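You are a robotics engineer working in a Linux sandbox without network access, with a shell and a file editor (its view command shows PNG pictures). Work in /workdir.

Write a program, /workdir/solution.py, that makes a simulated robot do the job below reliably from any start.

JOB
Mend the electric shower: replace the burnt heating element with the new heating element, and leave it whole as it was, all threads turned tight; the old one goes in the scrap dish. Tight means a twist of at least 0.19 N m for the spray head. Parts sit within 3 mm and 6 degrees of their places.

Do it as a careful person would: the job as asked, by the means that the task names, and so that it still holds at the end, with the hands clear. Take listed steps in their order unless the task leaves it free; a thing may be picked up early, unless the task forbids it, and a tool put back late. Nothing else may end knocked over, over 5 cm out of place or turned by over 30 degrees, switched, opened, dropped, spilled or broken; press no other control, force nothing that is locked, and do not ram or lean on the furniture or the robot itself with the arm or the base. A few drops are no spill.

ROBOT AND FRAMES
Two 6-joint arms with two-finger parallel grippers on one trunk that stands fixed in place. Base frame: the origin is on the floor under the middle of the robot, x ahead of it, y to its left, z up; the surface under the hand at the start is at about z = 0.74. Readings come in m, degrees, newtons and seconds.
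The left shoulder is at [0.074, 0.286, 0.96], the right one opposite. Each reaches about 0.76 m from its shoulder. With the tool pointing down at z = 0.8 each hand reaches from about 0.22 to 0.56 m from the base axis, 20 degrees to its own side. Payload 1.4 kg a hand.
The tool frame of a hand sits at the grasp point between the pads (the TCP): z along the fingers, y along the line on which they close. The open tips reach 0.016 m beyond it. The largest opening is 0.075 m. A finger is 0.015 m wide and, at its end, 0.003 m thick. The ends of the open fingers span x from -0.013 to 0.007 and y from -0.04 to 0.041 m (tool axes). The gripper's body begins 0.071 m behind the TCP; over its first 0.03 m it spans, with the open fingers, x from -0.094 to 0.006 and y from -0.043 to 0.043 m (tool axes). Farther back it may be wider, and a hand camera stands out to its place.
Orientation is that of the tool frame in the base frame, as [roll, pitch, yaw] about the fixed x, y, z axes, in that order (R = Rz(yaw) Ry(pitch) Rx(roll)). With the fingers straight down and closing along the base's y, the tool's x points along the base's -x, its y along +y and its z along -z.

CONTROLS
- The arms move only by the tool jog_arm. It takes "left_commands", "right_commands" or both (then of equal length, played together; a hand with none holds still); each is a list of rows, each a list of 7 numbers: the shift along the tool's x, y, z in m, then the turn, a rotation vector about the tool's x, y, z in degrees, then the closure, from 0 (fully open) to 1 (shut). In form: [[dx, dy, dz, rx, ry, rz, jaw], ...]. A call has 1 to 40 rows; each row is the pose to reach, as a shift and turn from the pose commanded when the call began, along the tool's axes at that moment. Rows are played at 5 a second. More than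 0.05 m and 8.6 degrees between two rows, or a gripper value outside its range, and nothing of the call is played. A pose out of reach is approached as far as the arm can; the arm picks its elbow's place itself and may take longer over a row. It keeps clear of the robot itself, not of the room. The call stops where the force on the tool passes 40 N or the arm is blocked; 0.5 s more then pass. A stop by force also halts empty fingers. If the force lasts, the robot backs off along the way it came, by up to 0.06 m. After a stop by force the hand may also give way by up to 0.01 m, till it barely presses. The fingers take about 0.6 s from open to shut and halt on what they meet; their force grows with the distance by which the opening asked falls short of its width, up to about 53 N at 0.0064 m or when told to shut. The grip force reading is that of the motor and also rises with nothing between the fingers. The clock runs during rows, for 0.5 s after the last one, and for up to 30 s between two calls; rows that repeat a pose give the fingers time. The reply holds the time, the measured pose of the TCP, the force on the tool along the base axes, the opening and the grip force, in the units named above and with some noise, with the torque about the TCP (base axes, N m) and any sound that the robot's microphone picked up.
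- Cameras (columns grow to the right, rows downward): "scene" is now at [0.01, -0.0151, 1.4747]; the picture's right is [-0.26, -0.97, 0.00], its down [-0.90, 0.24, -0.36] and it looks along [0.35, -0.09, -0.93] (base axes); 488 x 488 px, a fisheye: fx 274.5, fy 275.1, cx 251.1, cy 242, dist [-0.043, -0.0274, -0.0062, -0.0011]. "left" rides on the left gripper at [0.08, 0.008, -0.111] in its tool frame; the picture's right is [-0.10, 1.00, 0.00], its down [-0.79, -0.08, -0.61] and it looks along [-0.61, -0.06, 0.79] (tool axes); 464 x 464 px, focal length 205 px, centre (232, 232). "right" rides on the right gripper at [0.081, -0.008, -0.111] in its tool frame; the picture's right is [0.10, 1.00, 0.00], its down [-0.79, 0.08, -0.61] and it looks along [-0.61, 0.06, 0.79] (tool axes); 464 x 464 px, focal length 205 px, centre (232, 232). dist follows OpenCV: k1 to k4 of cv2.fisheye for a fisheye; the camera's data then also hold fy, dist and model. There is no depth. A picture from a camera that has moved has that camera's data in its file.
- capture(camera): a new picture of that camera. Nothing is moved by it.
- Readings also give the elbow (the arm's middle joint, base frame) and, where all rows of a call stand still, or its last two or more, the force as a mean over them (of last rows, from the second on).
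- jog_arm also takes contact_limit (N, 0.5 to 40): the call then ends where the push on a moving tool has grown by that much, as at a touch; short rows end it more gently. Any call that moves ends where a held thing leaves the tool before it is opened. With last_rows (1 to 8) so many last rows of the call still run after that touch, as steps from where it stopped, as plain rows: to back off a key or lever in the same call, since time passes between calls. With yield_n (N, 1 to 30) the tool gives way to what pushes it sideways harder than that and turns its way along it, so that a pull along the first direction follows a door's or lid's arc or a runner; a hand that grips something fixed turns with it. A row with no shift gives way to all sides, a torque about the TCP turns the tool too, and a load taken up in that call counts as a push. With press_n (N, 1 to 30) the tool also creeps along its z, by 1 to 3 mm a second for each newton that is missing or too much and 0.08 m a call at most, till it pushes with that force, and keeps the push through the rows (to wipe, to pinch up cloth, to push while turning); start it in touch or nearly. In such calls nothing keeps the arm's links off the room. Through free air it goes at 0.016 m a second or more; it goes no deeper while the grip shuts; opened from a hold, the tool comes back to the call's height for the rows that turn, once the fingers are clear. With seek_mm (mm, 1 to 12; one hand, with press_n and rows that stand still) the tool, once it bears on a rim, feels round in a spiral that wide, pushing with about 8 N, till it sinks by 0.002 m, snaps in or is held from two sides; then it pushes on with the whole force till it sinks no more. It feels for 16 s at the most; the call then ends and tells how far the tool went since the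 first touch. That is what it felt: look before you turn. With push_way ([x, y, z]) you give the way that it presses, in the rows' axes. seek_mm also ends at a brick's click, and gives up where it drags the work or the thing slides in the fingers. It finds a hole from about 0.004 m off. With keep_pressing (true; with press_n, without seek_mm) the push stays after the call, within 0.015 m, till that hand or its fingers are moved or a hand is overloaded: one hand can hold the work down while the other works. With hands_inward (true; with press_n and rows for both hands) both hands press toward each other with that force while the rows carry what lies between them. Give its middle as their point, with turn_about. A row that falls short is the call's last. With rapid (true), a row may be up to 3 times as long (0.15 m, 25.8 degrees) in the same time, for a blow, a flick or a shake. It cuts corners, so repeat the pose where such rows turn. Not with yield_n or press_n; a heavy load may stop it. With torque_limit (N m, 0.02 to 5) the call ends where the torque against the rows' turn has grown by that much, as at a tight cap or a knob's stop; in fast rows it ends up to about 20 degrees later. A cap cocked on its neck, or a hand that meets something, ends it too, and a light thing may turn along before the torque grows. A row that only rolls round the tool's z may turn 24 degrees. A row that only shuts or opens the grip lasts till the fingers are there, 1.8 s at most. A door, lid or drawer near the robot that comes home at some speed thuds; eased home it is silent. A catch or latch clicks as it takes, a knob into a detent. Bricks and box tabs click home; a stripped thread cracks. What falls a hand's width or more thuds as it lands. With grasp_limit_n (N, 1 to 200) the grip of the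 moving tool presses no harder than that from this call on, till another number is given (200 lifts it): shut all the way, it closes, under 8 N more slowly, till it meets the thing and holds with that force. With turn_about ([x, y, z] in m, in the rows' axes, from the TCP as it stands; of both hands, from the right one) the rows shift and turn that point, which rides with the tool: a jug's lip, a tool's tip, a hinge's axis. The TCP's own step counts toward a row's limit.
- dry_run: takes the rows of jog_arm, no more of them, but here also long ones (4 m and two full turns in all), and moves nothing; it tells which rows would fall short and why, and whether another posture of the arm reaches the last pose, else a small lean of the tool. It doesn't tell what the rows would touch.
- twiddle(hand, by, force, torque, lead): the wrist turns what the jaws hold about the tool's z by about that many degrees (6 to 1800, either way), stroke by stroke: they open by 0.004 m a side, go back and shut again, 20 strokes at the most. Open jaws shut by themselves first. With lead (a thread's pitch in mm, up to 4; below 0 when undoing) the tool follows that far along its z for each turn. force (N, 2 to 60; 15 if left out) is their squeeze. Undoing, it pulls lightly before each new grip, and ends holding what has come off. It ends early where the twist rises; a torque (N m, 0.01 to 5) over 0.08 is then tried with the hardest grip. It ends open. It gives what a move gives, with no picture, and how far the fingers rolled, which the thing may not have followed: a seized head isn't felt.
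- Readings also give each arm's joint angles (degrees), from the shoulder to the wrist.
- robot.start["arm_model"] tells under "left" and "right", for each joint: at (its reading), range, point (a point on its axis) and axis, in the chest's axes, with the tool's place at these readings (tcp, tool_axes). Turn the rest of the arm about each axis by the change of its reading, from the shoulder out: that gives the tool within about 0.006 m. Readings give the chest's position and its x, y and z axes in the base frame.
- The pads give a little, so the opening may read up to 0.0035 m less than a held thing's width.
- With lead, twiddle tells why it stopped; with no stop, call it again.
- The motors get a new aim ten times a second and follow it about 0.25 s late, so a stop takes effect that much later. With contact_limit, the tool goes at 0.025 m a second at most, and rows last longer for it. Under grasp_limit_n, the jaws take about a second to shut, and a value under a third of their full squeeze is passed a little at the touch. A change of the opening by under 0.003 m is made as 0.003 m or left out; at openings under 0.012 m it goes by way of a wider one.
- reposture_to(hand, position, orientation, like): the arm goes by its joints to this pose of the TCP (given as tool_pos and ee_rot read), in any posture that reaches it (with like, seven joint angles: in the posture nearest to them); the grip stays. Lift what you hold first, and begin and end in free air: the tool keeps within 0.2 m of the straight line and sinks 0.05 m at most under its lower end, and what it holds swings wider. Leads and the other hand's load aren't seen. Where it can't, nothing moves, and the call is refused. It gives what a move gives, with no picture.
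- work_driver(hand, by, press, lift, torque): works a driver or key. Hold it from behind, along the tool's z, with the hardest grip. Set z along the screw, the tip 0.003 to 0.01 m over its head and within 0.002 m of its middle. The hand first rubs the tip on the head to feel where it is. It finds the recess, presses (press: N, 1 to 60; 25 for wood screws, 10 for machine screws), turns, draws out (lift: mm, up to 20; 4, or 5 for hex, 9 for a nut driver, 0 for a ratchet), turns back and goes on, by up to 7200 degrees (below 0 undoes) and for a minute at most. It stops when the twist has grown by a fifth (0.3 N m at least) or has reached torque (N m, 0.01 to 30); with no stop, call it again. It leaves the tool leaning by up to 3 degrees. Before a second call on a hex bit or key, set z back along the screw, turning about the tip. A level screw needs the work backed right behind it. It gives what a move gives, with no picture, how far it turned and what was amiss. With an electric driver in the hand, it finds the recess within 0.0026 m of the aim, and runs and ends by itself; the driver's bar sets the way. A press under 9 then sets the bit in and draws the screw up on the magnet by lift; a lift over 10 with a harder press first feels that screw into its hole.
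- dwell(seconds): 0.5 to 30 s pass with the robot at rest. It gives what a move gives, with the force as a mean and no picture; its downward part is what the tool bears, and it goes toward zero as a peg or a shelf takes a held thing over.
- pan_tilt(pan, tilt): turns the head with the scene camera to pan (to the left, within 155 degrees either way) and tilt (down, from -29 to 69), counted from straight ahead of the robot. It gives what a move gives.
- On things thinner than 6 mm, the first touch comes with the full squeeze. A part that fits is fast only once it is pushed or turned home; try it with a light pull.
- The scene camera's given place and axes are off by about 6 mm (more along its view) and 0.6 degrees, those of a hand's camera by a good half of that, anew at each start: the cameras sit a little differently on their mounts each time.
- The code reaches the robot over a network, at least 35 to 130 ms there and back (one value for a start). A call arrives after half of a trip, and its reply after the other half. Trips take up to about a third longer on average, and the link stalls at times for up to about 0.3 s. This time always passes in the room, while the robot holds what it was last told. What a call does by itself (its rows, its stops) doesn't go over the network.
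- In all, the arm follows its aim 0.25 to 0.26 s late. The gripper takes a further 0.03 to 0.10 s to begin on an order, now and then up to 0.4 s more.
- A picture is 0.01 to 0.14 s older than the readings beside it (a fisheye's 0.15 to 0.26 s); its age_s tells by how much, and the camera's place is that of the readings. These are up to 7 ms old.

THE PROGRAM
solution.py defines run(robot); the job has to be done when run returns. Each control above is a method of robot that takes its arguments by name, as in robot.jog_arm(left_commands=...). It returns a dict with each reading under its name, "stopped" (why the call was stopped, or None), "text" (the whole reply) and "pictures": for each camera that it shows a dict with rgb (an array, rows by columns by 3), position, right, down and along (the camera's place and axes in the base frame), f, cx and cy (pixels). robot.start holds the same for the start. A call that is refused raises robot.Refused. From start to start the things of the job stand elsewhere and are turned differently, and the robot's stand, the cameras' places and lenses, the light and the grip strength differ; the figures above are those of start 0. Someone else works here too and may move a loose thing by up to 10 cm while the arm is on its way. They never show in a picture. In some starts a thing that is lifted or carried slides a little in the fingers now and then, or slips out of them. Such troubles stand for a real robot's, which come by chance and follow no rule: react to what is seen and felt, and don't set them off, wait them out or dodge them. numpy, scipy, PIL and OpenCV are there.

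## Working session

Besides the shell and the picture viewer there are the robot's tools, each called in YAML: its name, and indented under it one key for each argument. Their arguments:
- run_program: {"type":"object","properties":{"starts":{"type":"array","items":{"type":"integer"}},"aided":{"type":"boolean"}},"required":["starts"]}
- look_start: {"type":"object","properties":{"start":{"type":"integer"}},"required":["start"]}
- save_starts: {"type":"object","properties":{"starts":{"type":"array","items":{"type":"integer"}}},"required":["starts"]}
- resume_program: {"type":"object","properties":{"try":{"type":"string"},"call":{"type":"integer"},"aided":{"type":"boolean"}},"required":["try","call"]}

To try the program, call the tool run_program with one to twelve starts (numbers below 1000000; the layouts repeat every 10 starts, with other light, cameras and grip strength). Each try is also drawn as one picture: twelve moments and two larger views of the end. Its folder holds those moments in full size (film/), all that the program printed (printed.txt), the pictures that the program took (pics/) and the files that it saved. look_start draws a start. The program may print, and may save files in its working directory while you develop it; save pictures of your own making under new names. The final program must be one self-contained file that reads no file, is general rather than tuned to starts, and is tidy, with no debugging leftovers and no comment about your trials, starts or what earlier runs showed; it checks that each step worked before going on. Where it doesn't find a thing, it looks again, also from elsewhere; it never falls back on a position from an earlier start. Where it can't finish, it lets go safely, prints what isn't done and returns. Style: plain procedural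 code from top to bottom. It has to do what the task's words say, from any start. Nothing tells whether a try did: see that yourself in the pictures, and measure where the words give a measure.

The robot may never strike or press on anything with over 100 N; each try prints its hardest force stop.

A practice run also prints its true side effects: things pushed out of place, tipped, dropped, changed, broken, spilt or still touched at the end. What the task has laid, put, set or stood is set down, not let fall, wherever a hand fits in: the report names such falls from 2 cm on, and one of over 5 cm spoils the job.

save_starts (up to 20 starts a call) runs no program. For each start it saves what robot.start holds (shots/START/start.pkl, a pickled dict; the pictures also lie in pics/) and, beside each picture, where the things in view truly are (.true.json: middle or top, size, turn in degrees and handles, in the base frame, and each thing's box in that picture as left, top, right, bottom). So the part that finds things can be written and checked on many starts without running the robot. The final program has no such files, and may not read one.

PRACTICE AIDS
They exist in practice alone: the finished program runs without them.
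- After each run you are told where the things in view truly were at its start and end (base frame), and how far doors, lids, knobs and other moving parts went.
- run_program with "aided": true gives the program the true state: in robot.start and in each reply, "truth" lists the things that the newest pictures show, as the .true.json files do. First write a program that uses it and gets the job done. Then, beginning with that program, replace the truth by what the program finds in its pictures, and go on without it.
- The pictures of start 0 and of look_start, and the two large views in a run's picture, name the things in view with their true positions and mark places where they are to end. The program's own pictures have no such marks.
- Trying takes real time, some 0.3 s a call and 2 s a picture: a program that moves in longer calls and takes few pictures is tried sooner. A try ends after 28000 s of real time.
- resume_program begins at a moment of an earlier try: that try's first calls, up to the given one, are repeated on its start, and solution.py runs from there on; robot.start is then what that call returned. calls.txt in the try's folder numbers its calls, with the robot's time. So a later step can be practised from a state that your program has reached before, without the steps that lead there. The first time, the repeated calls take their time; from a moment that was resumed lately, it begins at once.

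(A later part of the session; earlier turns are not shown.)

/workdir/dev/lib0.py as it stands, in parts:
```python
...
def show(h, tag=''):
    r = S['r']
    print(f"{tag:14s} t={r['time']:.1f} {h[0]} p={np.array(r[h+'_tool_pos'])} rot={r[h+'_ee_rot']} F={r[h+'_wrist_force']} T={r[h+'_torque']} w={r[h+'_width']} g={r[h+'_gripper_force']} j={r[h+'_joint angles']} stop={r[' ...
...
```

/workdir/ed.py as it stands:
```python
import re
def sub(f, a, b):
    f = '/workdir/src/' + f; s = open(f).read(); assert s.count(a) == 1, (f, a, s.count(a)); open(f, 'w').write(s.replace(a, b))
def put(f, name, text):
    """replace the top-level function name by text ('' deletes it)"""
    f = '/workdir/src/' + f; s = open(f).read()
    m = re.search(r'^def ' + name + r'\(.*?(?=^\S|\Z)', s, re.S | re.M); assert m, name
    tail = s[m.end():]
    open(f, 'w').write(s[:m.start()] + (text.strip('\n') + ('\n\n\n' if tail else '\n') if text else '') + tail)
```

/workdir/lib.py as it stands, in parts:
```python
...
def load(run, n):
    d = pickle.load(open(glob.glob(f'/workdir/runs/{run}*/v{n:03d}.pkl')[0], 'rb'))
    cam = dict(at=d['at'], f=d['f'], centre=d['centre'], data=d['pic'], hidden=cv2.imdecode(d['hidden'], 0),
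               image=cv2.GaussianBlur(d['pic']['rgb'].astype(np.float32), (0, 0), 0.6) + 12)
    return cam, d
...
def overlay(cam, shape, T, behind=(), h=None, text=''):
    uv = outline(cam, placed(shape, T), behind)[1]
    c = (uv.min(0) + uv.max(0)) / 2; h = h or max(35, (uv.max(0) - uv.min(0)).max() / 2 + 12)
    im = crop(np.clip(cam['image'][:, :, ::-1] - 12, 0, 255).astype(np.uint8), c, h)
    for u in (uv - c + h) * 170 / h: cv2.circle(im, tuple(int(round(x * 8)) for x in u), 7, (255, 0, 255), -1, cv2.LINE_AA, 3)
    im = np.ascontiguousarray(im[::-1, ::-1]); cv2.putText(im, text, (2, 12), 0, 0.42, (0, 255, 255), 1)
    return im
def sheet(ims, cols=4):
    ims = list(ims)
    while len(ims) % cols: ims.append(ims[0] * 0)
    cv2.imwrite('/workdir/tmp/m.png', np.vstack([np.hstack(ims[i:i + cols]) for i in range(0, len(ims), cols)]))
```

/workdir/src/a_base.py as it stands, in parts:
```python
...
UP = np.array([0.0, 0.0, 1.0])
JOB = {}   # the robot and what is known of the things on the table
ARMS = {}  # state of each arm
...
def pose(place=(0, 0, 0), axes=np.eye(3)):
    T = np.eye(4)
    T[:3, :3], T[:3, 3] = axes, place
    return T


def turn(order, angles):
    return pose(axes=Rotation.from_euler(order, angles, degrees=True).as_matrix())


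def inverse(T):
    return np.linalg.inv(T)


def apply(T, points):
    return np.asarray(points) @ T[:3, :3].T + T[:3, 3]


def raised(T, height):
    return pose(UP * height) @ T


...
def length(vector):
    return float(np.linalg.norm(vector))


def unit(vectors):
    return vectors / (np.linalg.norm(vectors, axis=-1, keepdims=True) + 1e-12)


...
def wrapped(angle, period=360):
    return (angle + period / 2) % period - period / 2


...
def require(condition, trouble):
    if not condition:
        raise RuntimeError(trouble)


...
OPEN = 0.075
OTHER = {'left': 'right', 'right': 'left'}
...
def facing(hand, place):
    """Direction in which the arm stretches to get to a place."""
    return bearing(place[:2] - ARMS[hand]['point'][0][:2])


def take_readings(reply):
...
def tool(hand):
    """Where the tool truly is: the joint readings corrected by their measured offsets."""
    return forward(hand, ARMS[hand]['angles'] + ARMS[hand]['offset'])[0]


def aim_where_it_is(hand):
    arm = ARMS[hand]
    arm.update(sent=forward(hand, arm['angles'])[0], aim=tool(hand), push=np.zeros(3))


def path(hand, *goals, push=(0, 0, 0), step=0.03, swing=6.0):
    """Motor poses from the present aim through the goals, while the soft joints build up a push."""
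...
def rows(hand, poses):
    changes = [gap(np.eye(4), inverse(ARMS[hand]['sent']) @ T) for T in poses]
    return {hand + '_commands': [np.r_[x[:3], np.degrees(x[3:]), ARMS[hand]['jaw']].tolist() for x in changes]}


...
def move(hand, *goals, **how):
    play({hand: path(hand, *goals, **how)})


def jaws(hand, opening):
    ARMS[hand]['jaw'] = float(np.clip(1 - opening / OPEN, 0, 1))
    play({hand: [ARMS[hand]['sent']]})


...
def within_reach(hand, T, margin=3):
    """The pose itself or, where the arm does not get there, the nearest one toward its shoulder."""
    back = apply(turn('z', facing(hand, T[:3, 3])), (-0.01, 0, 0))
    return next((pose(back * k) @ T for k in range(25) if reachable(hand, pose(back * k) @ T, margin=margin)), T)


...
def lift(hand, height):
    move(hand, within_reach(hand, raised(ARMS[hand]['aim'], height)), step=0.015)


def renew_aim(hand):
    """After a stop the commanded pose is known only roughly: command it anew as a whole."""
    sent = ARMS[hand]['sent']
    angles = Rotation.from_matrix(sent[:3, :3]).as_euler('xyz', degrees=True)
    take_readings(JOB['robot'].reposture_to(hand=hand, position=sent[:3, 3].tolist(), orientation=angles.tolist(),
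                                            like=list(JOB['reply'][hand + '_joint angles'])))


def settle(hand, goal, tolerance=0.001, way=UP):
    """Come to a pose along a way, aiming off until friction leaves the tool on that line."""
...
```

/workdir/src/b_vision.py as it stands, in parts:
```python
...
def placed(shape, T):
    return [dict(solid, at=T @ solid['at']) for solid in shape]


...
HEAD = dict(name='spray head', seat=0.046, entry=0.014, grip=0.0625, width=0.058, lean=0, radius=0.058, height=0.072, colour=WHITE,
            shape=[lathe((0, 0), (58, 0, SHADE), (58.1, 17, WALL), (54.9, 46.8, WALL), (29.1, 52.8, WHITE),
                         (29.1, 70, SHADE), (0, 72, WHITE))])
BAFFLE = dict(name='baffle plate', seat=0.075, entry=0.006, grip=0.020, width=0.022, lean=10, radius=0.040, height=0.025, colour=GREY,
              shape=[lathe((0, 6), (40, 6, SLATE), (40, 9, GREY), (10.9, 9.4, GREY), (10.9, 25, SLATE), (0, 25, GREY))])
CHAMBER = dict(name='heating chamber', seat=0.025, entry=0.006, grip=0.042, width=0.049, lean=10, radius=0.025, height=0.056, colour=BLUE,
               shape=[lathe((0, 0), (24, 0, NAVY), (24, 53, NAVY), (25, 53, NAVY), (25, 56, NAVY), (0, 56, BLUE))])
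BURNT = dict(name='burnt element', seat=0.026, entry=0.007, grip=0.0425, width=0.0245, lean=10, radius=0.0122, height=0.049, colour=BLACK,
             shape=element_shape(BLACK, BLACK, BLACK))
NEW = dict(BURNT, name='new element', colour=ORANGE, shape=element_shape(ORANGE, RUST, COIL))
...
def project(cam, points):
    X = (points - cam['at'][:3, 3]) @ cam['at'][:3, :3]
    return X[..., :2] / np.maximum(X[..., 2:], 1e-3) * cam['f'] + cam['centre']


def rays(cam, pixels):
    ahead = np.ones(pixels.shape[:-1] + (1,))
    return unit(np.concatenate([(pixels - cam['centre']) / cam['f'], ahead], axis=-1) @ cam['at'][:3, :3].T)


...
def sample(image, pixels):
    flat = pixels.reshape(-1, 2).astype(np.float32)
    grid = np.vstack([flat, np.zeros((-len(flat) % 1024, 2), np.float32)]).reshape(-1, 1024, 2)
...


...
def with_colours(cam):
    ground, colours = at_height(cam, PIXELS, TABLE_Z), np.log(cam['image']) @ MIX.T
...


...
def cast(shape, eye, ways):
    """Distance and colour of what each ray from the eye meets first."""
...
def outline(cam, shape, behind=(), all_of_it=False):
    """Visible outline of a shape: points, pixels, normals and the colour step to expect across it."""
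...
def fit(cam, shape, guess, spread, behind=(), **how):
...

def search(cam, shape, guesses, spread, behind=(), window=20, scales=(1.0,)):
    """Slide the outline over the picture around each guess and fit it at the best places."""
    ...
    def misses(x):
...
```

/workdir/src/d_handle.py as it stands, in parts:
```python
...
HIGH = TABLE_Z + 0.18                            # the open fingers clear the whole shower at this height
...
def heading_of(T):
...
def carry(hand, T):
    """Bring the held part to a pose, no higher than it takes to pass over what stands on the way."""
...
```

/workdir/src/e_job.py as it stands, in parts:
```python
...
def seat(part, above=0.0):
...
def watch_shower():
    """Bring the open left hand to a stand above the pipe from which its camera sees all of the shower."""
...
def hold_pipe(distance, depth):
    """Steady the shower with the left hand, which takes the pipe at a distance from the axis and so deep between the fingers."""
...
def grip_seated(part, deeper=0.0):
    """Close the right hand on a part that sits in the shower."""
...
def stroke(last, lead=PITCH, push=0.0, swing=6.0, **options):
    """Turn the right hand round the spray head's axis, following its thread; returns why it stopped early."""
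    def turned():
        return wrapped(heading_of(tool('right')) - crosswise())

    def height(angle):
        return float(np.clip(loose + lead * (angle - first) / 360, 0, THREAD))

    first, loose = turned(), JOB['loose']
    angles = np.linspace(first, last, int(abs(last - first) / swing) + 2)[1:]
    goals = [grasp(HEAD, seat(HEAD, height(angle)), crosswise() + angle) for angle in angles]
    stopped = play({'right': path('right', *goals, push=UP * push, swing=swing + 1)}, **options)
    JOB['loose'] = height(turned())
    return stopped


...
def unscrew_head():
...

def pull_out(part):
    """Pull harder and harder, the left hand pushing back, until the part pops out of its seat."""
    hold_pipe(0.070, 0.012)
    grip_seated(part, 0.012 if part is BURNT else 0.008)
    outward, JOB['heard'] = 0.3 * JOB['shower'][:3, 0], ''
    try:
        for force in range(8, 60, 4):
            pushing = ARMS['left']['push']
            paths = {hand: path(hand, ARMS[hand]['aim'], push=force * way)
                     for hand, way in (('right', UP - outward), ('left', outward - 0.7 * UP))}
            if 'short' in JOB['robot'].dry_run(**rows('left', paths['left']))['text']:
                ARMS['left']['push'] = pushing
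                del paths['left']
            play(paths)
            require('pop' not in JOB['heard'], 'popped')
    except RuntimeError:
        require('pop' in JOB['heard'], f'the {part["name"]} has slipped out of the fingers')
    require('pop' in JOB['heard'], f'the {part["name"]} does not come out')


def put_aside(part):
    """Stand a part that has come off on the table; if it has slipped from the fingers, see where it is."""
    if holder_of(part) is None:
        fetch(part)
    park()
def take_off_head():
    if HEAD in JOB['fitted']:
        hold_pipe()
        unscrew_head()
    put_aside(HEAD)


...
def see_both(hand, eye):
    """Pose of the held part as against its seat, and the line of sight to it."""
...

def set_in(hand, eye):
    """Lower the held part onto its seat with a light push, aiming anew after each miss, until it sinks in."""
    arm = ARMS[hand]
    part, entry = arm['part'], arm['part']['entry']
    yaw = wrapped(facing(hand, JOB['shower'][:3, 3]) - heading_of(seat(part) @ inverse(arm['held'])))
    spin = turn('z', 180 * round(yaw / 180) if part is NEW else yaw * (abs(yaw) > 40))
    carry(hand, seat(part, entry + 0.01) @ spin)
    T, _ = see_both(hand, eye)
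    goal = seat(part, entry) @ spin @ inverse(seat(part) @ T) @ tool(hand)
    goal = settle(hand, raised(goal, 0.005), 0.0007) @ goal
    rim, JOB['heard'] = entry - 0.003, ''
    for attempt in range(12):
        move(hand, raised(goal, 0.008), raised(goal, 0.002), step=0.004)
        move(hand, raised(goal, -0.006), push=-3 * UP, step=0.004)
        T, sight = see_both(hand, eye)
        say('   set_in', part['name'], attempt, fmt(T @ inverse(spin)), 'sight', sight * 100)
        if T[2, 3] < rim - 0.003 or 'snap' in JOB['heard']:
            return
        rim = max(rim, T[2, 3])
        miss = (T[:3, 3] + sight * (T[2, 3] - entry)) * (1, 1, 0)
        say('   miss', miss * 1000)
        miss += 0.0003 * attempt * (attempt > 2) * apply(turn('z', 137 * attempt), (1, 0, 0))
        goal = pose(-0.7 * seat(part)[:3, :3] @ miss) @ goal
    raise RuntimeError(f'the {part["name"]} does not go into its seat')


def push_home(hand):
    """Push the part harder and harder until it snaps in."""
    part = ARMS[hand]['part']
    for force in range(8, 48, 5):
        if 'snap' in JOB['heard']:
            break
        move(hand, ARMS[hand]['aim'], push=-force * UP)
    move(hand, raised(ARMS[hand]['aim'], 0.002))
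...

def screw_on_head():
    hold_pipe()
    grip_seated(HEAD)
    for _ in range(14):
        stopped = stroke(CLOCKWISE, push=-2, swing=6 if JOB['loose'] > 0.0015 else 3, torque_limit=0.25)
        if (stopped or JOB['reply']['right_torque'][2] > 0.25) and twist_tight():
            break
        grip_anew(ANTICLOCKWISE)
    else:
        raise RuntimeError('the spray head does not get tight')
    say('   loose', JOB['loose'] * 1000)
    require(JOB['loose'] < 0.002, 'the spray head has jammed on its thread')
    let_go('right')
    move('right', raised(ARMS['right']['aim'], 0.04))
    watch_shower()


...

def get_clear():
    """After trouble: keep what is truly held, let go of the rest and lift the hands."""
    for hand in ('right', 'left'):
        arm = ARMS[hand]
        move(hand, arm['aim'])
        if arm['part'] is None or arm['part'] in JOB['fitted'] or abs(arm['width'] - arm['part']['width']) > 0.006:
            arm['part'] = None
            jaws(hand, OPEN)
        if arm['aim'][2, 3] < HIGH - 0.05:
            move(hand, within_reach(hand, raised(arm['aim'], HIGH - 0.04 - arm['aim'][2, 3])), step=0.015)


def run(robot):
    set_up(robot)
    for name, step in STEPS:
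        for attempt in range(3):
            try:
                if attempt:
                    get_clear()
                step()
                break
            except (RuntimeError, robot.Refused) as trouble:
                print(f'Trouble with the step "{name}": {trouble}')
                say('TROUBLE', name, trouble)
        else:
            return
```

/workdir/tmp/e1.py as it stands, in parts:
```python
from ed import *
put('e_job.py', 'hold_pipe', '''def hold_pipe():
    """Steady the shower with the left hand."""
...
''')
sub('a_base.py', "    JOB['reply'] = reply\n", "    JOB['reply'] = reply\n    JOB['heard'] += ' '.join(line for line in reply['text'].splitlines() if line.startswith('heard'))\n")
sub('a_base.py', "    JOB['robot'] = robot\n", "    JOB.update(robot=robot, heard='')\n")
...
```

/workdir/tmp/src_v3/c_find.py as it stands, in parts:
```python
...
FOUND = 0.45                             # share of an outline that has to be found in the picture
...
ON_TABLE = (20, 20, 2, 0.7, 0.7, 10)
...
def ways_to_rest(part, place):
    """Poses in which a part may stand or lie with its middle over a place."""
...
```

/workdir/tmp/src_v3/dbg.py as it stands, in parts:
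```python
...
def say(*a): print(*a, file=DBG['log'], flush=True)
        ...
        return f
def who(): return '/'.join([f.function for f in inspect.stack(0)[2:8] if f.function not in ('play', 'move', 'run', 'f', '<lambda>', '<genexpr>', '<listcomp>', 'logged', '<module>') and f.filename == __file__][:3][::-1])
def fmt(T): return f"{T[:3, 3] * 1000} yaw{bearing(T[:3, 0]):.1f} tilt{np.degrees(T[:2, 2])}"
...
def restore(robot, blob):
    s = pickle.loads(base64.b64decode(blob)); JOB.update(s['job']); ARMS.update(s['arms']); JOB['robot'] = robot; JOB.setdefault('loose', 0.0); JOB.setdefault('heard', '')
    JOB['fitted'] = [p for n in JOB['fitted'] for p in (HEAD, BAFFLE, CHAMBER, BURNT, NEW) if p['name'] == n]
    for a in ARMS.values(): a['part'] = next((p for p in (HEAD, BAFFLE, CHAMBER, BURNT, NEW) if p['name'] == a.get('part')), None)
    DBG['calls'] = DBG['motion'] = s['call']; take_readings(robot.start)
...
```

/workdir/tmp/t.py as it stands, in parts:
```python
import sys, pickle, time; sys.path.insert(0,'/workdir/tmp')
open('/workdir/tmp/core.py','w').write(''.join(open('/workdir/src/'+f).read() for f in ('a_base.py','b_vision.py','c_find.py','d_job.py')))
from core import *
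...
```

```bash
cd /workdir && python3 - <<'EOF'
from ed import *
put('a_base.py', 'play', '''
def attempt(paths, **options):
    """Run the paths of one or both hands; returns why they were stopped, if they were."""
    count = max(len(poses) for poses in paths.values())
    for first in range(0, count, 40):
        pieces = {hand: (poses + poses[-1:] * count)[first:min(first + 40, count)] for hand, poses in paths.items()}
        commands = {key: value for hand in paths for key, value in rows(hand, pieces[hand]).items()}
        for hand in paths:
            ARMS[hand]['sent'] = pieces[hand][-1]
        take_readings(JOB['robot'].jog_arm(**commands, **options))
        stopped = JOB['reply']['stopped'] or ('out of reach' if 'out of reach' in JOB['reply']['text'] else None)
        if stopped:
            for hand in paths:
                aim_where_it_is(hand)
                ARMS[hand]['stopped'] = True
            return stopped
    return None


def play(paths):
    stopped = attempt(paths)
    require(not stopped, f'a move was stopped: {stopped}')
''')
sub('a_base.py', """    sent = ARMS[hand]['sent']
    angles = Rotation""", """    if not ARMS[hand]['stopped']:
        return
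    sent, ARMS[hand]['stopped'] = ARMS[hand]['sent'], False
    angles = Rotation""")
put('e_job.py', 'pull_out', '''
def pull_out(part):
    """Pull harder and harder, the left hand pushing back, until the part pops out of its seat."""
    hold_pipe(0.070, 0.012)
    grip_seated(part, 0.012 if part is BURNT else 0.008)
    start, outward, JOB['heard'] = ARMS['right']['aim'], 0.3 * JOB['shower'][:3, 0], ''
    for force in range(8, 60, 4):
        pushing = ARMS['left']['push']
        paths = {hand: path(hand, ARMS[hand]['aim'], push=force * way)
                 for hand, way in (('right', UP - outward), ('left', outward - 0.7 * UP))}
        if 'short' in JOB['robot'].dry_run(**rows('left', paths['left']))['text']:
            ARMS['left']['push'] = pushing
            del paths['left']
        stopped = attempt(paths)
        out = 'pop' in JOB['heard'] or (force <= 20 and tool('right')[2, 3] - start[2, 3] > 0.02 and not stopped)
        if out or stopped:
            break
    require(out, f'the {part["name"]} does not come out')
    JOB['fitted'].remove(part)
    play({'right': path('right', raised(start, 0.062)), 'left': path('left', raised(ARMS['left']['aim'], 0.008))})
    watch_shower()
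    for hand in OTHER:
        renew_aim(hand)
''')
sub('e_job.py', "    stopped = play({'right': path('right', *goals, push=UP * push, swing=swing + 1)}, **options)\n    JOB['loose'] = height(turned())\n",
 "    stopped = attempt({'right': path('right', *goals, push=UP * push, swing=swing + 1)}, **options)\n    JOB['loose'] = height(turned())\n    require(not stopped or 'torque' in stopped, f'a turn was stopped: {stopped}')\n")
sub('e_job.py', "        hold_pipe()\n        unscrew_head()\n", "        hold_pipe(0.084, 0)\n        unscrew_head()\n")
sub('e_job.py', "def screw_on_head():\n    hold_pipe()\n", "def screw_on_head():\n    hold_pipe(0.084, 0)\n")
sub('e_job.py', "    move('right', raised(ARMS['right']['aim'], 0.04))\n    watch_shower()\n", "    lift('right', 0.04)\n    renew_aim('right')\n    watch_shower()\n")
put('e_job.py', 'set_in', '''
def set_in(hand, eye):
    """Lower the held part with a light push, aiming anew each time, until it sinks into its seat.

    The first touch is a little to one side, which tells how high the part rests when it misses.
    """
    arm = ARMS[hand]
    part, entry = arm['part'], arm['part']['entry']
    yaw = wrapped(facing(hand, JOB['shower'][:3, 3]) - heading_of(seat(part) @ inverse(arm['held'])))
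    spin = turn('z', 180 * round(yaw / 180) if part is NEW else yaw * (abs(yaw) > 40))
    carry(hand, seat(part, entry + 0.012) @ spin)
    T, _ = see_both(hand, eye)
    goal = seat(part, entry) @ spin @ inverse(seat(part) @ T) @ tool(hand)
    goal = settle(hand, raised(goal, 0.006), 0.0007) @ goal
    aside, rim, JOB['heard'] = 0.004 * tool(eye)[:3, 1], 0.0, ''
    for touch in range(12):
        aim = pose(aside * (touch == 0)) @ goal
        if touch:
            move(hand, raised(pose(aside * (touch == 1)) @ goal, 0.011), raised(aim, 0.011), raised(aim, 0.002), step=0.005)
        else:
            move(hand, raised(aim, 0.011), raised(aim, 0.002), step=0.005)
        move(hand, raised(aim, -0.006), push=-3 * UP, step=0.004)
        T, sight = see_both(hand, eye)
        rim = max(rim, tool(hand)[2, 3])
        say('   set_in', part['name'], touch, fmt(T @ inverse(spin)), 'below rim', round((rim - tool(hand)[2, 3]) * 1000, 1))
        if (rim - tool(hand)[2, 3] > 0.0026 and T[2, 3] < entry) or T[2, 3] < entry - 0.0055 or 'snap' in JOB['heard']:
            return
        miss = seat(part)[:3, :3] @ ((T[:3, 3] + sight * (T[2, 3] - entry)) * (1, 1, 0)) - aside * (touch == 0)
        say('   miss', miss * 1000)
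        miss += 0.0003 * touch * (touch > 3) * apply(turn('z', 137 * touch), (1, 0, 0))
        goal = pose(-(0.7 if touch else 0.5) * miss) @ goal
    raise RuntimeError(f'the {part["name"]} does not go into its seat')
''')
put('e_job.py', 'get_clear', '''
def get_clear():
    """After trouble: keep what is truly held, let go of the rest and lift the hands."""
    attempt({hand: path(hand, ARMS[hand]['aim']) for hand in OTHER})
    for hand in ('right', 'left'):
        arm = ARMS[hand]
        if arm['part'] is None or arm['part'] in JOB['fitted'] or abs(arm['width'] - arm['part']['width']) > 0.006:
            arm['part'] = None
            jaws(hand, min(OPEN, arm['width'] + 0.025))
            move(hand, within_reach(hand, arm['aim'] @ pose((0, 0, -0.03))), step=0.015)
    for hand in ('right', 'left'):
        lift(hand, max(0, HIGH - 0.02 - ARMS[hand]['aim'][2, 3]))
        renew_aim(hand)
''')
sub('e_job.py', """        for attempt in range(3):
            try:
                if attempt:""", """        for again in range(3):
            try:
                if again:""")
sub('dbg.py', "('play', 'move',", "('play', 'attempt', 'move',")
sub('dbg.py', "for a in ARMS.values(): a['part']", "for a in ARMS.values(): a.setdefault('stopped', False); a['part']")
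EOF
grep -hE "^v[0-9]+ .*(locate|see_loose)" runs/032_start*/log.txt -H | sed -E 's/runs.032_//; s/.log.txt//' | cut -c1-120 | head -80
```

```text
start0:v15 fetch/pick_up/locate share 0.71 [ 221.4 -228.3  738. ] yaw0.0 tilt[-0.  0.]
start0:v16 fetch/pick_up/see_loose share 0.70 [ 220.4 -228.6  739. ] yaw-0.0 tilt[0.1 0.1]
start0:v27 scrap/lay/see_loose share 0.51 [470.5 172.5 754.3] yaw49.7 tilt[34.7 45.6]
start0:v28 fetch/pick_up/locate share 0.71 [ 505.7 -327.8  745.7] yaw-0.1 tilt[0.3 0.1]
start0:v29 fetch/pick_up/see_loose share 0.74 [ 505.7 -327.1  744.9] yaw0.2 tilt[0.1 0.3]
start0:v39 fetch/pick_up/see_loose share 0.86 [ 260.3 -107.8  737.9] yaw133.6 tilt[ 0.9 -0.3]
start0:v46 fetch/pick_up/see_loose share 0.75 [ 300.5 -400.6  737.9] yaw67.4 tilt[ 0.5 -0. ]
start0:v53 fetch/pick_up/see_loose share 0.79 [ 270.9 -249.6  738.8] yaw-10.7 tilt[ 0.3 -0.1]
start1:v25 scrap/lay/see_loose share 0.81 [472.6 155.7 759.4] yaw53.7 tilt[32.2 47.4]
start1:v26 fetch/pick_up/locate share 0.57 [ 508.2 -311.1  750.4] yaw-96.0 tilt[ 0.6 57.3]
start1:v27 fetch/pick_up/see_loose share 0.75 [ 505.5 -310.6  749. ] yaw-99.9 tilt[ 0.6 57.3]
start2:v23 scrap/lay/see_loose share 0.35 [495.4  88.1 750.5] yaw-121.7 tilt[29.7 49. ]
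start2:v24 scrap/pick_up/locate share 0.33 [353.9 412.5 752.2] yaw-179.8 tilt[-57.3  -0.1]
start2:v25 scrap/pick_up/locate share 0.09 [ 344.9 -573.6  752.5] yaw98.5 tilt[-9.1 56.6]
start2:v26 scrap/pick_up/locate share 0.31 [449.7 414.7 752.1] yaw1.2 tilt[-57.3  -0.8]
start2:v27 scrap/pick_up/locate share 0.34 [372.6 413.6 752. ] yaw0.5 tilt[-57.3  -0.4]
start2:v28 scrap/pick_up/locate share 0.10 [ 347.  -583.3  752.6] yaw99.7 tilt[-9.7 56.5]
start2:v29 scrap/pick_up/locate share 0.33 [427.4 501.7 751.4] yaw-40.9 tilt[ 43.5 -37.3]
start5:v23 scrap/lay/see_loose share 0.37 [472.5  97.1 750.8] yaw77.0 tilt[15.1 55.3]
start5:v24 scrap/pick_up/locate share 0.38 [350.5 415.9 752. ] yaw-179.0 tilt[-57.3  -0.7]
start5:v25 scrap/pick_up/locate share 0.13 [ 387.5 -573.1  752.4] yaw-84.7 tilt[-6.4 56.9]
start5:v26 scrap/pick_up/locate share 0.65 [542.4 444.5 751.1] yaw-0.6 tilt[-57.3   0.4]
start5:v27 scrap/pick_up/see_loose share 0.41 [567.2 449.3 751.2] yaw-1.0 tilt[-57.3   0.8]
start5:v28 scrap/pick_up/locate share 0.12 [ 388.7 -533.   752.5] yaw-114.2 tilt[-25.4 -51.4]
start5:v29 scrap/pick_up/locate share 0.38 [424.  417.5 752.4] yaw-179.3 tilt[-57.3  -0.5]
start5:v30 scrap/pick_up/locate share 0.16 [ 457.1 -476.1  752.6] yaw-81.7 tilt[  3.2 -57.2]
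start6:v22 scrap/lay/see_loose share 0.50 [471.1  39.4 753.2] yaw36.6 tilt[45.5 34.8]
start6:v23 scrap/pick_up/see_loose share 0.57 [462.6  27.3 752.2] yaw-142.5 tilt[45.5 34.8]
start6:v26 scrap/lay/see_loose share 0.91 [434.2 299.9 749.5] yaw-178.2 tilt[57.3  1.2]
start6:v27 fetch/pick_up/locate share 0.77 [ 569.2 -137.4  753.4] yaw-114.4 tilt[-30.7 -48.4]
start6:v28 fetch/pick_up/see_loose share 0.77 [ 568.5 -136.9  752.6] yaw-109.6 tilt[-29.4 -49.2]
start6:v31 fetch/pick_up/locate share 0.64 [495.6 -89.6 752.8] yaw-57.1 tilt[ 30.  -48.8]
start6:v32 fetch/pick_up/see_loose share 0.76 [494.  -92.8 751.8] yaw140.0 tilt[ 36.4 -44.2]
start6:v47 fetch/pick_up/locate share 0.91 [ 249.6 -109.2  736.4] yaw-0.0 tilt[0.7 0.1]
start6:v48 fetch/pick_up/see_loose share 0.85 [ 250.1 -109.   735.9] yaw0.1 tilt[1.2 0.2]
start6:v59 fetch/pick_up/see_loose share 0.06 [ 294.  -411.7  740. ] yaw67.1 tilt[-0.  0.]
start7:v29 scrap/lay/see_loose share 0.51 [475.1 183.9 751.6] yaw6.9 tilt[55.7 13.4]
start7:v30 fetch/pick_up/locate share 0.71 [ 485.4 -263.4  746. ] yaw0.0 tilt[0.1 0.4]
start7:v31 fetch/pick_up/see_loose share 0.68 [ 485.6 -262.9  745.7] yaw-0.0 tilt[0.1 0.2]
start8:v23 scrap/lay/see_loose share 0.88 [445.  164.3 760.1] yaw52.3 tilt[38.2 42.7]
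start8:v24 fetch/pick_up/locate share 0.69 [ 367.5 -174.9  749.5] yaw-36.1 tilt[-49.2  29.4]
start8:v25 fetch/pick_up/see_loose share 0.74 [ 365.9 -177.5  751.4] yaw-34.8 tilt[-49.2  29.4]
start8:v28 fetch/pick_up/locate share 0.72 [ 453.9 -180.8  748.7] yaw-89.4 tilt[-3.8 57.2]
start8:v29 fetch/pick_up/see_loose share 0.86 [ 450.5 -183.2  750.8] yaw-89.7 tilt[-3.4 57.2]
start8:v52 fetch/pick_up/locate share 0.91 [ 262.8 -106.5  739.5] yaw0.0 tilt[0.7 0.1]
start8:v53 fetch/pick_up/see_loose share 0.86 [ 262.3 -107.   738. ] yaw0.3 tilt[1.  0.2]
start8:v60 fetch/pick_up/see_loose share 0.74 [ 302.  -401.2  738.2] yaw67.3 tilt[-0.1  0.3]
start8:v69 fetch/pick_up/see_loose share 0.82 [ 270.1 -248.2  739. ] yaw103.2 tilt[0.4 0.1]
start9:v23 scrap/lay/see_loose share 0.74 [482.3 163.6 759.4] yaw43.2 tilt[42.5 38.4]
start9:v24 fetch/pick_up/locate share 0.43 [ 453.5 -321.7  744.8] yaw-0.0 tilt[-0.4  0.5]
start9:v25 fetch/pick_up/locate share 0.41 [ 453.3 -321.9  745.7] yaw0.1 tilt[-0.7  0. ]
start9:v26 fetch/pick_up/locate share 0.38 [ 454.1 -321.3  746.5] yaw0.1 tilt[-0.1 -0.4]
```

```bash
cd /workdir && cat > tmp/t1.py <<'EOF'
from lib import *
import re
def region(cam, shape, T):
    cam = with_colours(cam)
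    px = outline(cam, placed(shape, T), all_of_it=True)[1]
    if len(px) < 5: return None
    lo, hi = px.min(0) - 6, px.max(0) + 6
    grid = np.stack(np.meshgrid(np.linspace(lo[0], hi[0], 30), np.linspace(lo[1], hi[1], 30)), -1).reshape(-1, 2)
    grid = grid[sample(cam['hidden'], grid) == 0]
    depth, colour = cast(placed(shape, T), cam['at'][:3, 3], rays(cam, grid))
    seen = sample(cam['colours'], grid); ins = np.isfinite(depth)
    return seen, colour, ins
for s in range(10):
    for l in open(f'runs/032_start{s}/log.txt'):
        m = re.match(r'v(\d+) (\S*(locate|see_loose)) share (\S+)', l)
        if not m: continue
        cam, d = load(f'032_start{s}', int(m[1])); r = region(cam, d['shape'], d['T'])
        if r is None: continue
        seen, colour, ins = r
        name = next(p['name'] for p in (HEAD, BAFFLE, CHAMBER, BURNT, NEW) if np.allclose(p['shape'][0]['colours'].sum(), d['shape'][0]['colours'].sum()))
        tr = [t for t in d['truth'] if t['name'][:5] == name[:5] and t['name'][-5:] == name[-5:]]
        err = length(np.array(tr[0]['centre'])[:2] - apply(d['T'], UP * 0.025)[:2]) * 1000 if tr else -1
        np.set_printoptions(precision=2)
        print(s, m[1], name[:7], m[4], f'err{err:4.0f}', 'in', seen[ins].mean(0), 'exp', colour[ins].mean(0), 'out', seen[~ins].mean(0))
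EOF
python3 - < tmp/t1.py 2>&1 | sort -k3,3 -s | cut -c1-140
```

```text
0 46 baffle  0.75 err  11 in [-0.09 -0.3  -0.03] exp [-0.02 -0.3   0.  ] out [-0.1  -0.03 -0.01]
6 59 baffle  0.06 err  72 in [ 0.01 -0.12 -0.01] exp [-0.02 -0.3   0.  ] out [ 0.01 -0.11 -0.01]
8 60 baffle  0.74 err  23 in [-0.1  -0.31 -0.04] exp [-0.03 -0.3   0.  ] out [-0.12 -0.03 -0.01]
0 27 burnt e 0.51 err  12 in [-1.26  0.12 -0.17] exp [-1.2  -0.15  0.  ] out [-0.76  0.54 -0.36]
1 25 burnt e 0.81 err  15 in [-1.23  0.03 -0.15] exp [-1.2  -0.15  0.  ] out [-0.76  0.63 -0.42]
2 23 burnt e 0.35 err   5 in [-1.28  0.2  -0.23] exp [-1.2  -0.15  0.  ] out [-0.76  0.47 -0.34]
2 24 burnt e 0.33 err 357 in [-0.35  0.03  0.  ] exp [-1.2  -0.15  0.  ] out [-0.21 -0.    0.  ]
2 25 burnt e 0.09 err 675 in [ 0.08 -0.05 -0.01] exp [-1.2  -0.15  0.  ] out [ 0.1  -0.06 -0.01]
2 26 burnt e 0.31 err 321 in [-0.32  0.02  0.  ] exp [-1.2  -0.15  0.  ] out [-0.21  0.01  0.  ]
2 27 burnt e 0.34 err 349 in [-0.34  0.03  0.  ] exp [-1.2  -0.15  0.  ] out [-0.22  0.    0.  ]
2 28 burnt e 0.10 err 684 in [ 0.08 -0.06 -0.01] exp [-1.2  -0.15  0.  ] out [ 0.1  -0.06 -0.01]
2 29 burnt e 0.33 err 386 in [-0.09  0.    0.01] exp [-1.2  -0.15  0.  ] out [-0.07 -0.01  0.01]
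5 23 burnt e 0.37 err  17 in [-1.22  0.28 -0.26] exp [-1.2  -0.15  0.  ] out [-0.71  0.5  -0.33]
5 24 burnt e 0.38 err 348 in [-0.42  0.03  0.  ] exp [-1.2  -0.15  0.  ] out [-0.23 -0.01 -0.  ]
5 25 burnt e 0.13 err 668 in [ 0.01 -0.04 -0.01] exp [-1.2  -0.15  0.  ] out [ 0.05 -0.05 -0.01]
5 26 burnt e 0.65 err 335 in [-0.99 -0.09 -0.01] exp [-1.2  -0.15  0.  ] out [-0.45 -0.02 -0.  ]
5 27 burnt e 0.41 err 342 in [-0.49 -0.04 -0.01] exp [-1.2  -0.15  0.  ] out [-0.26  0.01  0.  ]
5 28 burnt e 0.12 err 676 in [ 0.03 -0.06 -0.01] exp [-1.2  -0.15  0.  ] out [ 0.05 -0.06 -0.01]
5 29 burnt e 0.38 err 320 in [-0.33  0.03  0.  ] exp [-1.2  -0.15  0.  ] out [-0.22  0.01  0.  ]
5 30 burnt e 0.16 err 613 in [-0.08  0.03  0.  ] exp [-1.2  -0.15  0.  ] out [-0.03  0.01 -0.  ]
6 22 burnt e 0.50 err  22 in [-0.95 -0.04 -0.03] exp [-1.2  -0.15  0.  ] out [-0.37 -0.01 -0.  ]
6 23 burnt e 0.57 err   9 in [-1.21 -0.03 -0.03] exp [-1.2  -0.15  0.  ] out [-0.45 -0.    0.  ]
6 26 burnt e 0.91 err  18 in [-1.19  0.08 -0.14] exp [-1.2  -0.15  0.  ] out [-0.65  0.6  -0.4 ]
7 29 burnt e 0.51 err  24 in [-1.13  0.18 -0.27] exp [-1.2  -0.15  0.  ] out [-0.58  0.28 -0.23]
8 23 burnt e 0.88 err  15 in [-1.27  0.03 -0.14] exp [-1.2  -0.15  0.  ] out [-0.57  0.56 -0.4 ]
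9 23 burnt e 0.74 err  15 in [-1.36  0.07 -0.15] exp [-1.2  -0.15  0.  ] out [-0.71  0.56 -0.39]
0 39 heating 0.86 err  10 in [-0.51 -0.92 -0.01] exp [-0.24 -0.86  0.  ] out [-0.23 -0.05 -0.01]
6 47 heating 0.91 err   3 in [-0.2  -0.77 -0.04] exp [-0.24 -0.87  0.  ] out [-0.2  -0.04 -0.01]
6 48 heating 0.85 err   4 in [-0.5  -0.91 -0.01] exp [-0.25 -0.85  0.  ] out [-0.19 -0.04 -0.  ]
8 52 heating 0.91 err  16 in [-0.17 -0.79 -0.04] exp [-0.2 -0.9  0. ] out [-0.23 -0.06 -0.01]
8 53 heating 0.86 err  16 in [-0.48 -0.99 -0.  ] exp [-0.23 -0.87  0.  ] out [-0.24 -0.06 -0.01]
0 28 new ele 0.71 err  -1 in [-0.32  0.74 -0.04] exp [-0.34  0.69 -0.1 ] out [-0.22  0.22  0.01]
0 29 new ele 0.74 err  -1 in [-0.5   0.78 -0.02] exp [-0.39  0.67 -0.09] out [-0.25  0.21  0.01]
1 26 new ele 0.57 err  -1 in [-0.29  0.38 -0.08] exp [-0.57  0.49 -0.06] out [-0.3   0.06 -0.01]
1 27 new ele 0.75 err  -1 in [-0.6   0.58 -0.03] exp [-0.64  0.77 -0.09] out [-0.17 -0.02 -0.02]
6 27 new ele 0.77 err  -1 in [-0.32  0.5  -0.07] exp [-0.5   0.57 -0.07] out [-0.13  0.03 -0.  ]
6 28 new ele 0.77 err  -1 in [-0.57  0.67 -0.05] exp [-0.41  0.67 -0.09] out [-0.18 -0.01 -0.02]
6 31 new ele 0.64 err  -1 in [-0.36  0.45 -0.08] exp [-0.58  0.51 -0.06] out [-0.31  0.06 -0.  ]
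6 32 new ele 0.76 err  -1 in [-0.56  0.62 -0.03] exp [-0.62  0.69 -0.08] out [-0.27  0.07 -0.01]
7 30 new ele 0.71 err  -1 in [-0.28  0.7  -0.05] exp [-0.37  0.68 -0.1 ] out [-0.24  0.21  0.01]
7 31 new ele 0.68 err  -1 in [-0.45  0.73 -0.04] exp [-0.38  0.67 -0.09] out [-0.24  0.19  0.  ]
8 24 new ele 0.69 err  -1 in [-0.3   0.45 -0.09] exp [-0.55  0.53 -0.06] out [-0.17  0.03 -0.01]
8 25 new ele 0.74 err  -1 in [-0.44  0.66 -0.06] exp [-0.45  0.63 -0.08] out [-0.09  0.11 -0.01]
8 28 new ele 0.72 err  -1 in [-0.3   0.46 -0.08] exp [-0.57  0.5  -0.06] out [-0.21  0.05 -0.01]
8 29 new ele 0.86 err  -1 in [-0.56  0.63 -0.03] exp [-0.63  0.74 -0.09] out [-0.16  0.   -0.02]
9 24 new ele 0.43 err  -1 in [-0.2   0.72 -0.04] exp [-0.32  0.71 -0.1 ] out [-0.26  0.2   0.  ]
9 25 new ele 0.41 err  -1 in [-0.2   0.74 -0.04] exp [-0.32  0.72 -0.1 ] out [-0.26  0.2   0.  ]
9 26 new ele 0.38 err  -1 in [-0.2   0.73 -0.04] exp [-0.32  0.71 -0.1 ] out [-0.25  0.19  0.  ]
0 15 spray h 0.71 err   9 in [ 0.11 -0.21 -0.02] exp [ 0.37 -0.24  0.  ] out [-0.26 -0.07 -0.01]
0 16 spray h 0.70 err  10 in [ 0.13 -0.2  -0.02] exp [ 0.38 -0.25  0.  ] out [-0.22 -0.06 -0.01]
0 53 spray h 0.79 err  10 in [ 0.24 -0.22 -0.02] exp [ 0.38 -0.25  0.  ] out [-0.12 -0.    0.  ]
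8 69 spray h 0.82 err  19 in [ 0.26 -0.21 -0.02] exp [ 0.39 -0.25  0.  ] out [-0.14  0.   -0.  ]
```

```bash
cd /workdir && cat > tmp/t1.py <<'EOF'
from lib import *
ims = []
for run, n in (('032_start5', 26), ('032_start9', 24), ('032_start1', 26), ('032_start5', 23), ('032_start2', 23), ('032_start6', 22)):
    cam, d = load(run, n)
    im = np.clip(cam['image'][:, :, ::-1] - 12, 0, 255).astype(np.uint8).copy()
    for u in outline(cam, placed(d['shape'], d['T']))[1]: cv2.circle(im, tuple(int(round(x * 8)) for x in u), 5, (255, 0, 255), -1, cv2.LINE_AA, 3)
    ims.append(np.ascontiguousarray(im[::-1, ::-1]))
sheet(ims, 3)
EOF
python3 - < tmp/t1.py
```

```text
(no output)
```

View /workdir/tmp/m.png

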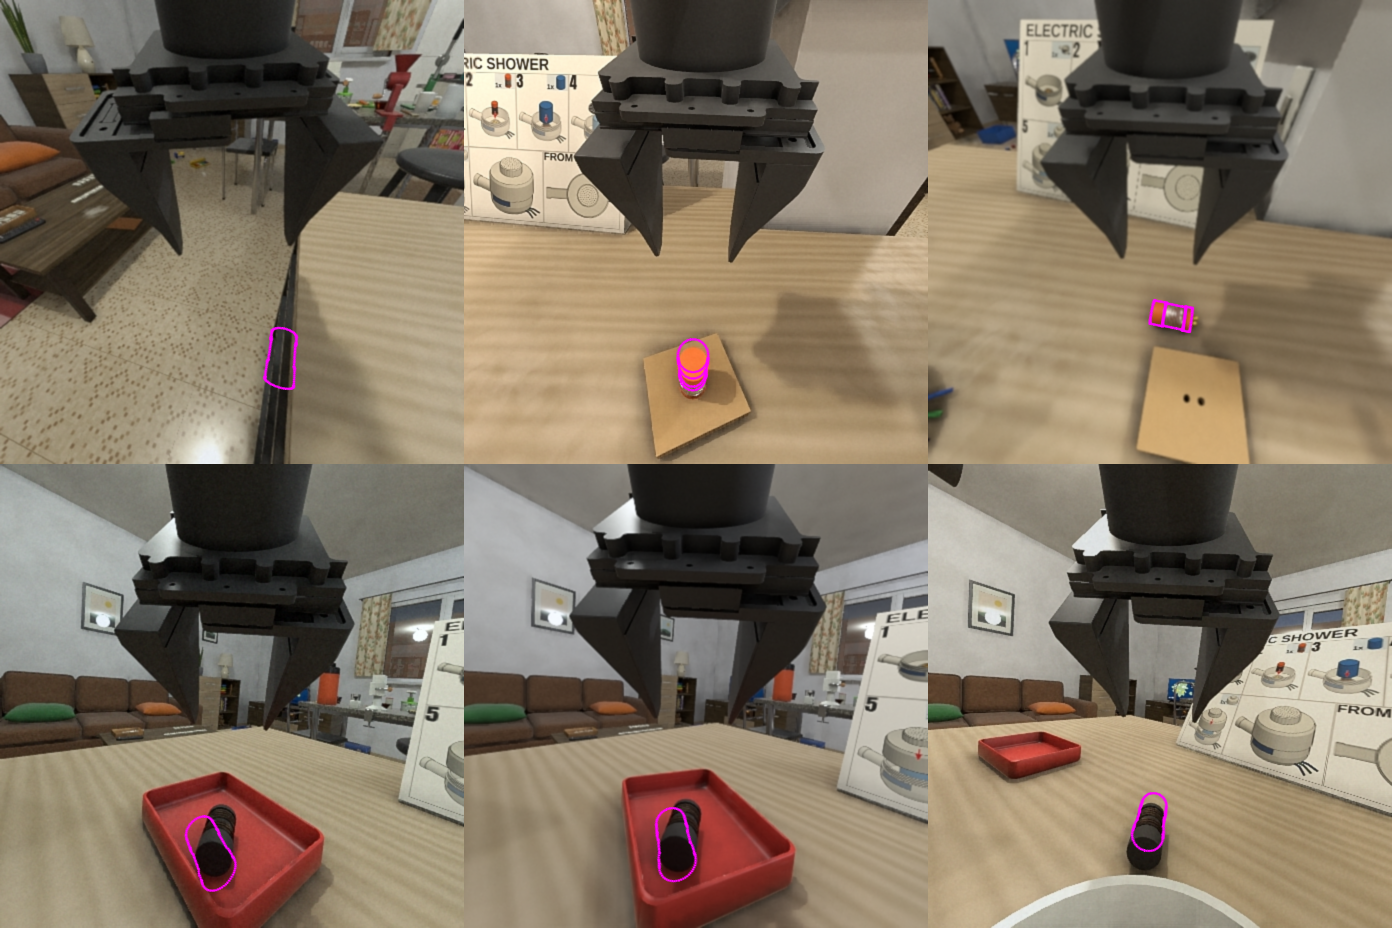

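```bash
cd /workdir && ls runs/032_start5/pics | grep scene | head -20; python3 -c "
import json,glob
f=sorted(glob.glob('runs/032_start5/pics/*scene.json'))[-1]; print(open(f).read()[:600])"; python3 - <<'EOF'
from ed import *
put('c_find.py', 'see_loose', '''
def looks_like(cam, part, T):
    """Whether the picture has the part's colours where the part would show."""
    eye, spread = cam['at'][:3, 3], np.linspace(-0.7, 0.7, 5) * part['radius']
    points = apply(T, [(x, y, z) for x in spread for y in spread for z in np.linspace(0.3, 0.9, 4) * part['height']])
    depth, expected = cast(placed(part['shape'], T), eye, unit(points - eye))
    seen = sample(with_colours(cam)['colours'], project(cam, points))
    return (np.abs((seen - expected)[np.isfinite(depth)].mean(axis=0)) < (0.5, 0.5, 0.3)).all()


def see_loose(cam, part, guesses, window=12):
    """Pose of a loose part near one of the guesses, or None; a second search starts from the result of the first."""
    first = search(cam, part['shape'], guesses, ON_TABLE, window=window)
    shift = apply(first[0], UP * part['height'] / 2) - apply(guesses[0], UP * part['height'] / 2)
    second = search(cam, part['shape'], [first[0]] + [pose(shift * (1, 1, 0)) @ T for T in guesses], ON_TABLE, window=8)
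    T, share = max(first, second, key=lambda result: result[1])
    return T if share > FOUND and looks_like(cam, part, T) else None
''')
EOF
cat > tmp/t1.py <<'EOF'
from lib import *
import re, time
ims = []
for run, n, part in (('032_start5', 26, BURNT), ('032_start9', 24, NEW), ('032_start9', 26, NEW), ('032_start1', 26, NEW), ('032_start5', 23, BURNT), ('032_start2', 23, BURNT), ('032_start6', 22, BURNT), ('032_start6', 23, BURNT), ('032_start6', 31, NEW), ('032_start0', 27, BURNT), ('032_start7', 29, BURNT), ('032_start0', 15, HEAD)):
    cam, d = load(run, n); t = time.time()
    T = see_loose(cam, part, ways_to_rest(part, apply(d['T'], UP * 0.025) + (0.02, -0.025, 0)), 22)
    print(run, n, T is not None, time.time() - t)
    if T is not None: ims.append(overlay(cam, part['shape'], T, text=f"{fit(cam, part['shape'], T, ON_TABLE)[1]:.2f}"))
sheet(ims, 4)
EOF
python3 - < tmp/t1.py
```

```text
000_scene.json
000_scene.png
012_scene.json
012_scene.png
196_scene.json
196_scene.png
211_scene.json
211_scene.png
230_scene.json
230_scene.png
{"position": [0.0291, -0.0067, 1.4908], "right": [-0.0881, -0.9961, 0.0], "down": [-0.8161, 0.0721, -0.5734], "along": [0.5712, -0.0505, -0.8193], "f": 274.5, "cx": 251.1, "cy": 242.0, "fy": 275.1, "dist": [-0.043, -0.0274, -0.0062, -0.0011], "model": "fisheye", "age_s": 0.159}
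032_start5 26 True 0.5058107376098633
032_start9 24 True 0.6680269241333008
032_start9 26 True 0.7966029644012451
032_start1 26 True 1.0580246448516846
032_start5 23 True 0.6310560703277588
032_start2 23 True 0.49980664253234863
032_start6 22 True 0.4633774757385254
032_start6 23 True 0.4753453731536865
032_start6 31 True 0.557396411895752
032_start0 27 True 0.4639279842376709
032_start7 29 True 0.44663357734680176
032_start0 15 True 0.22233819961547852
```

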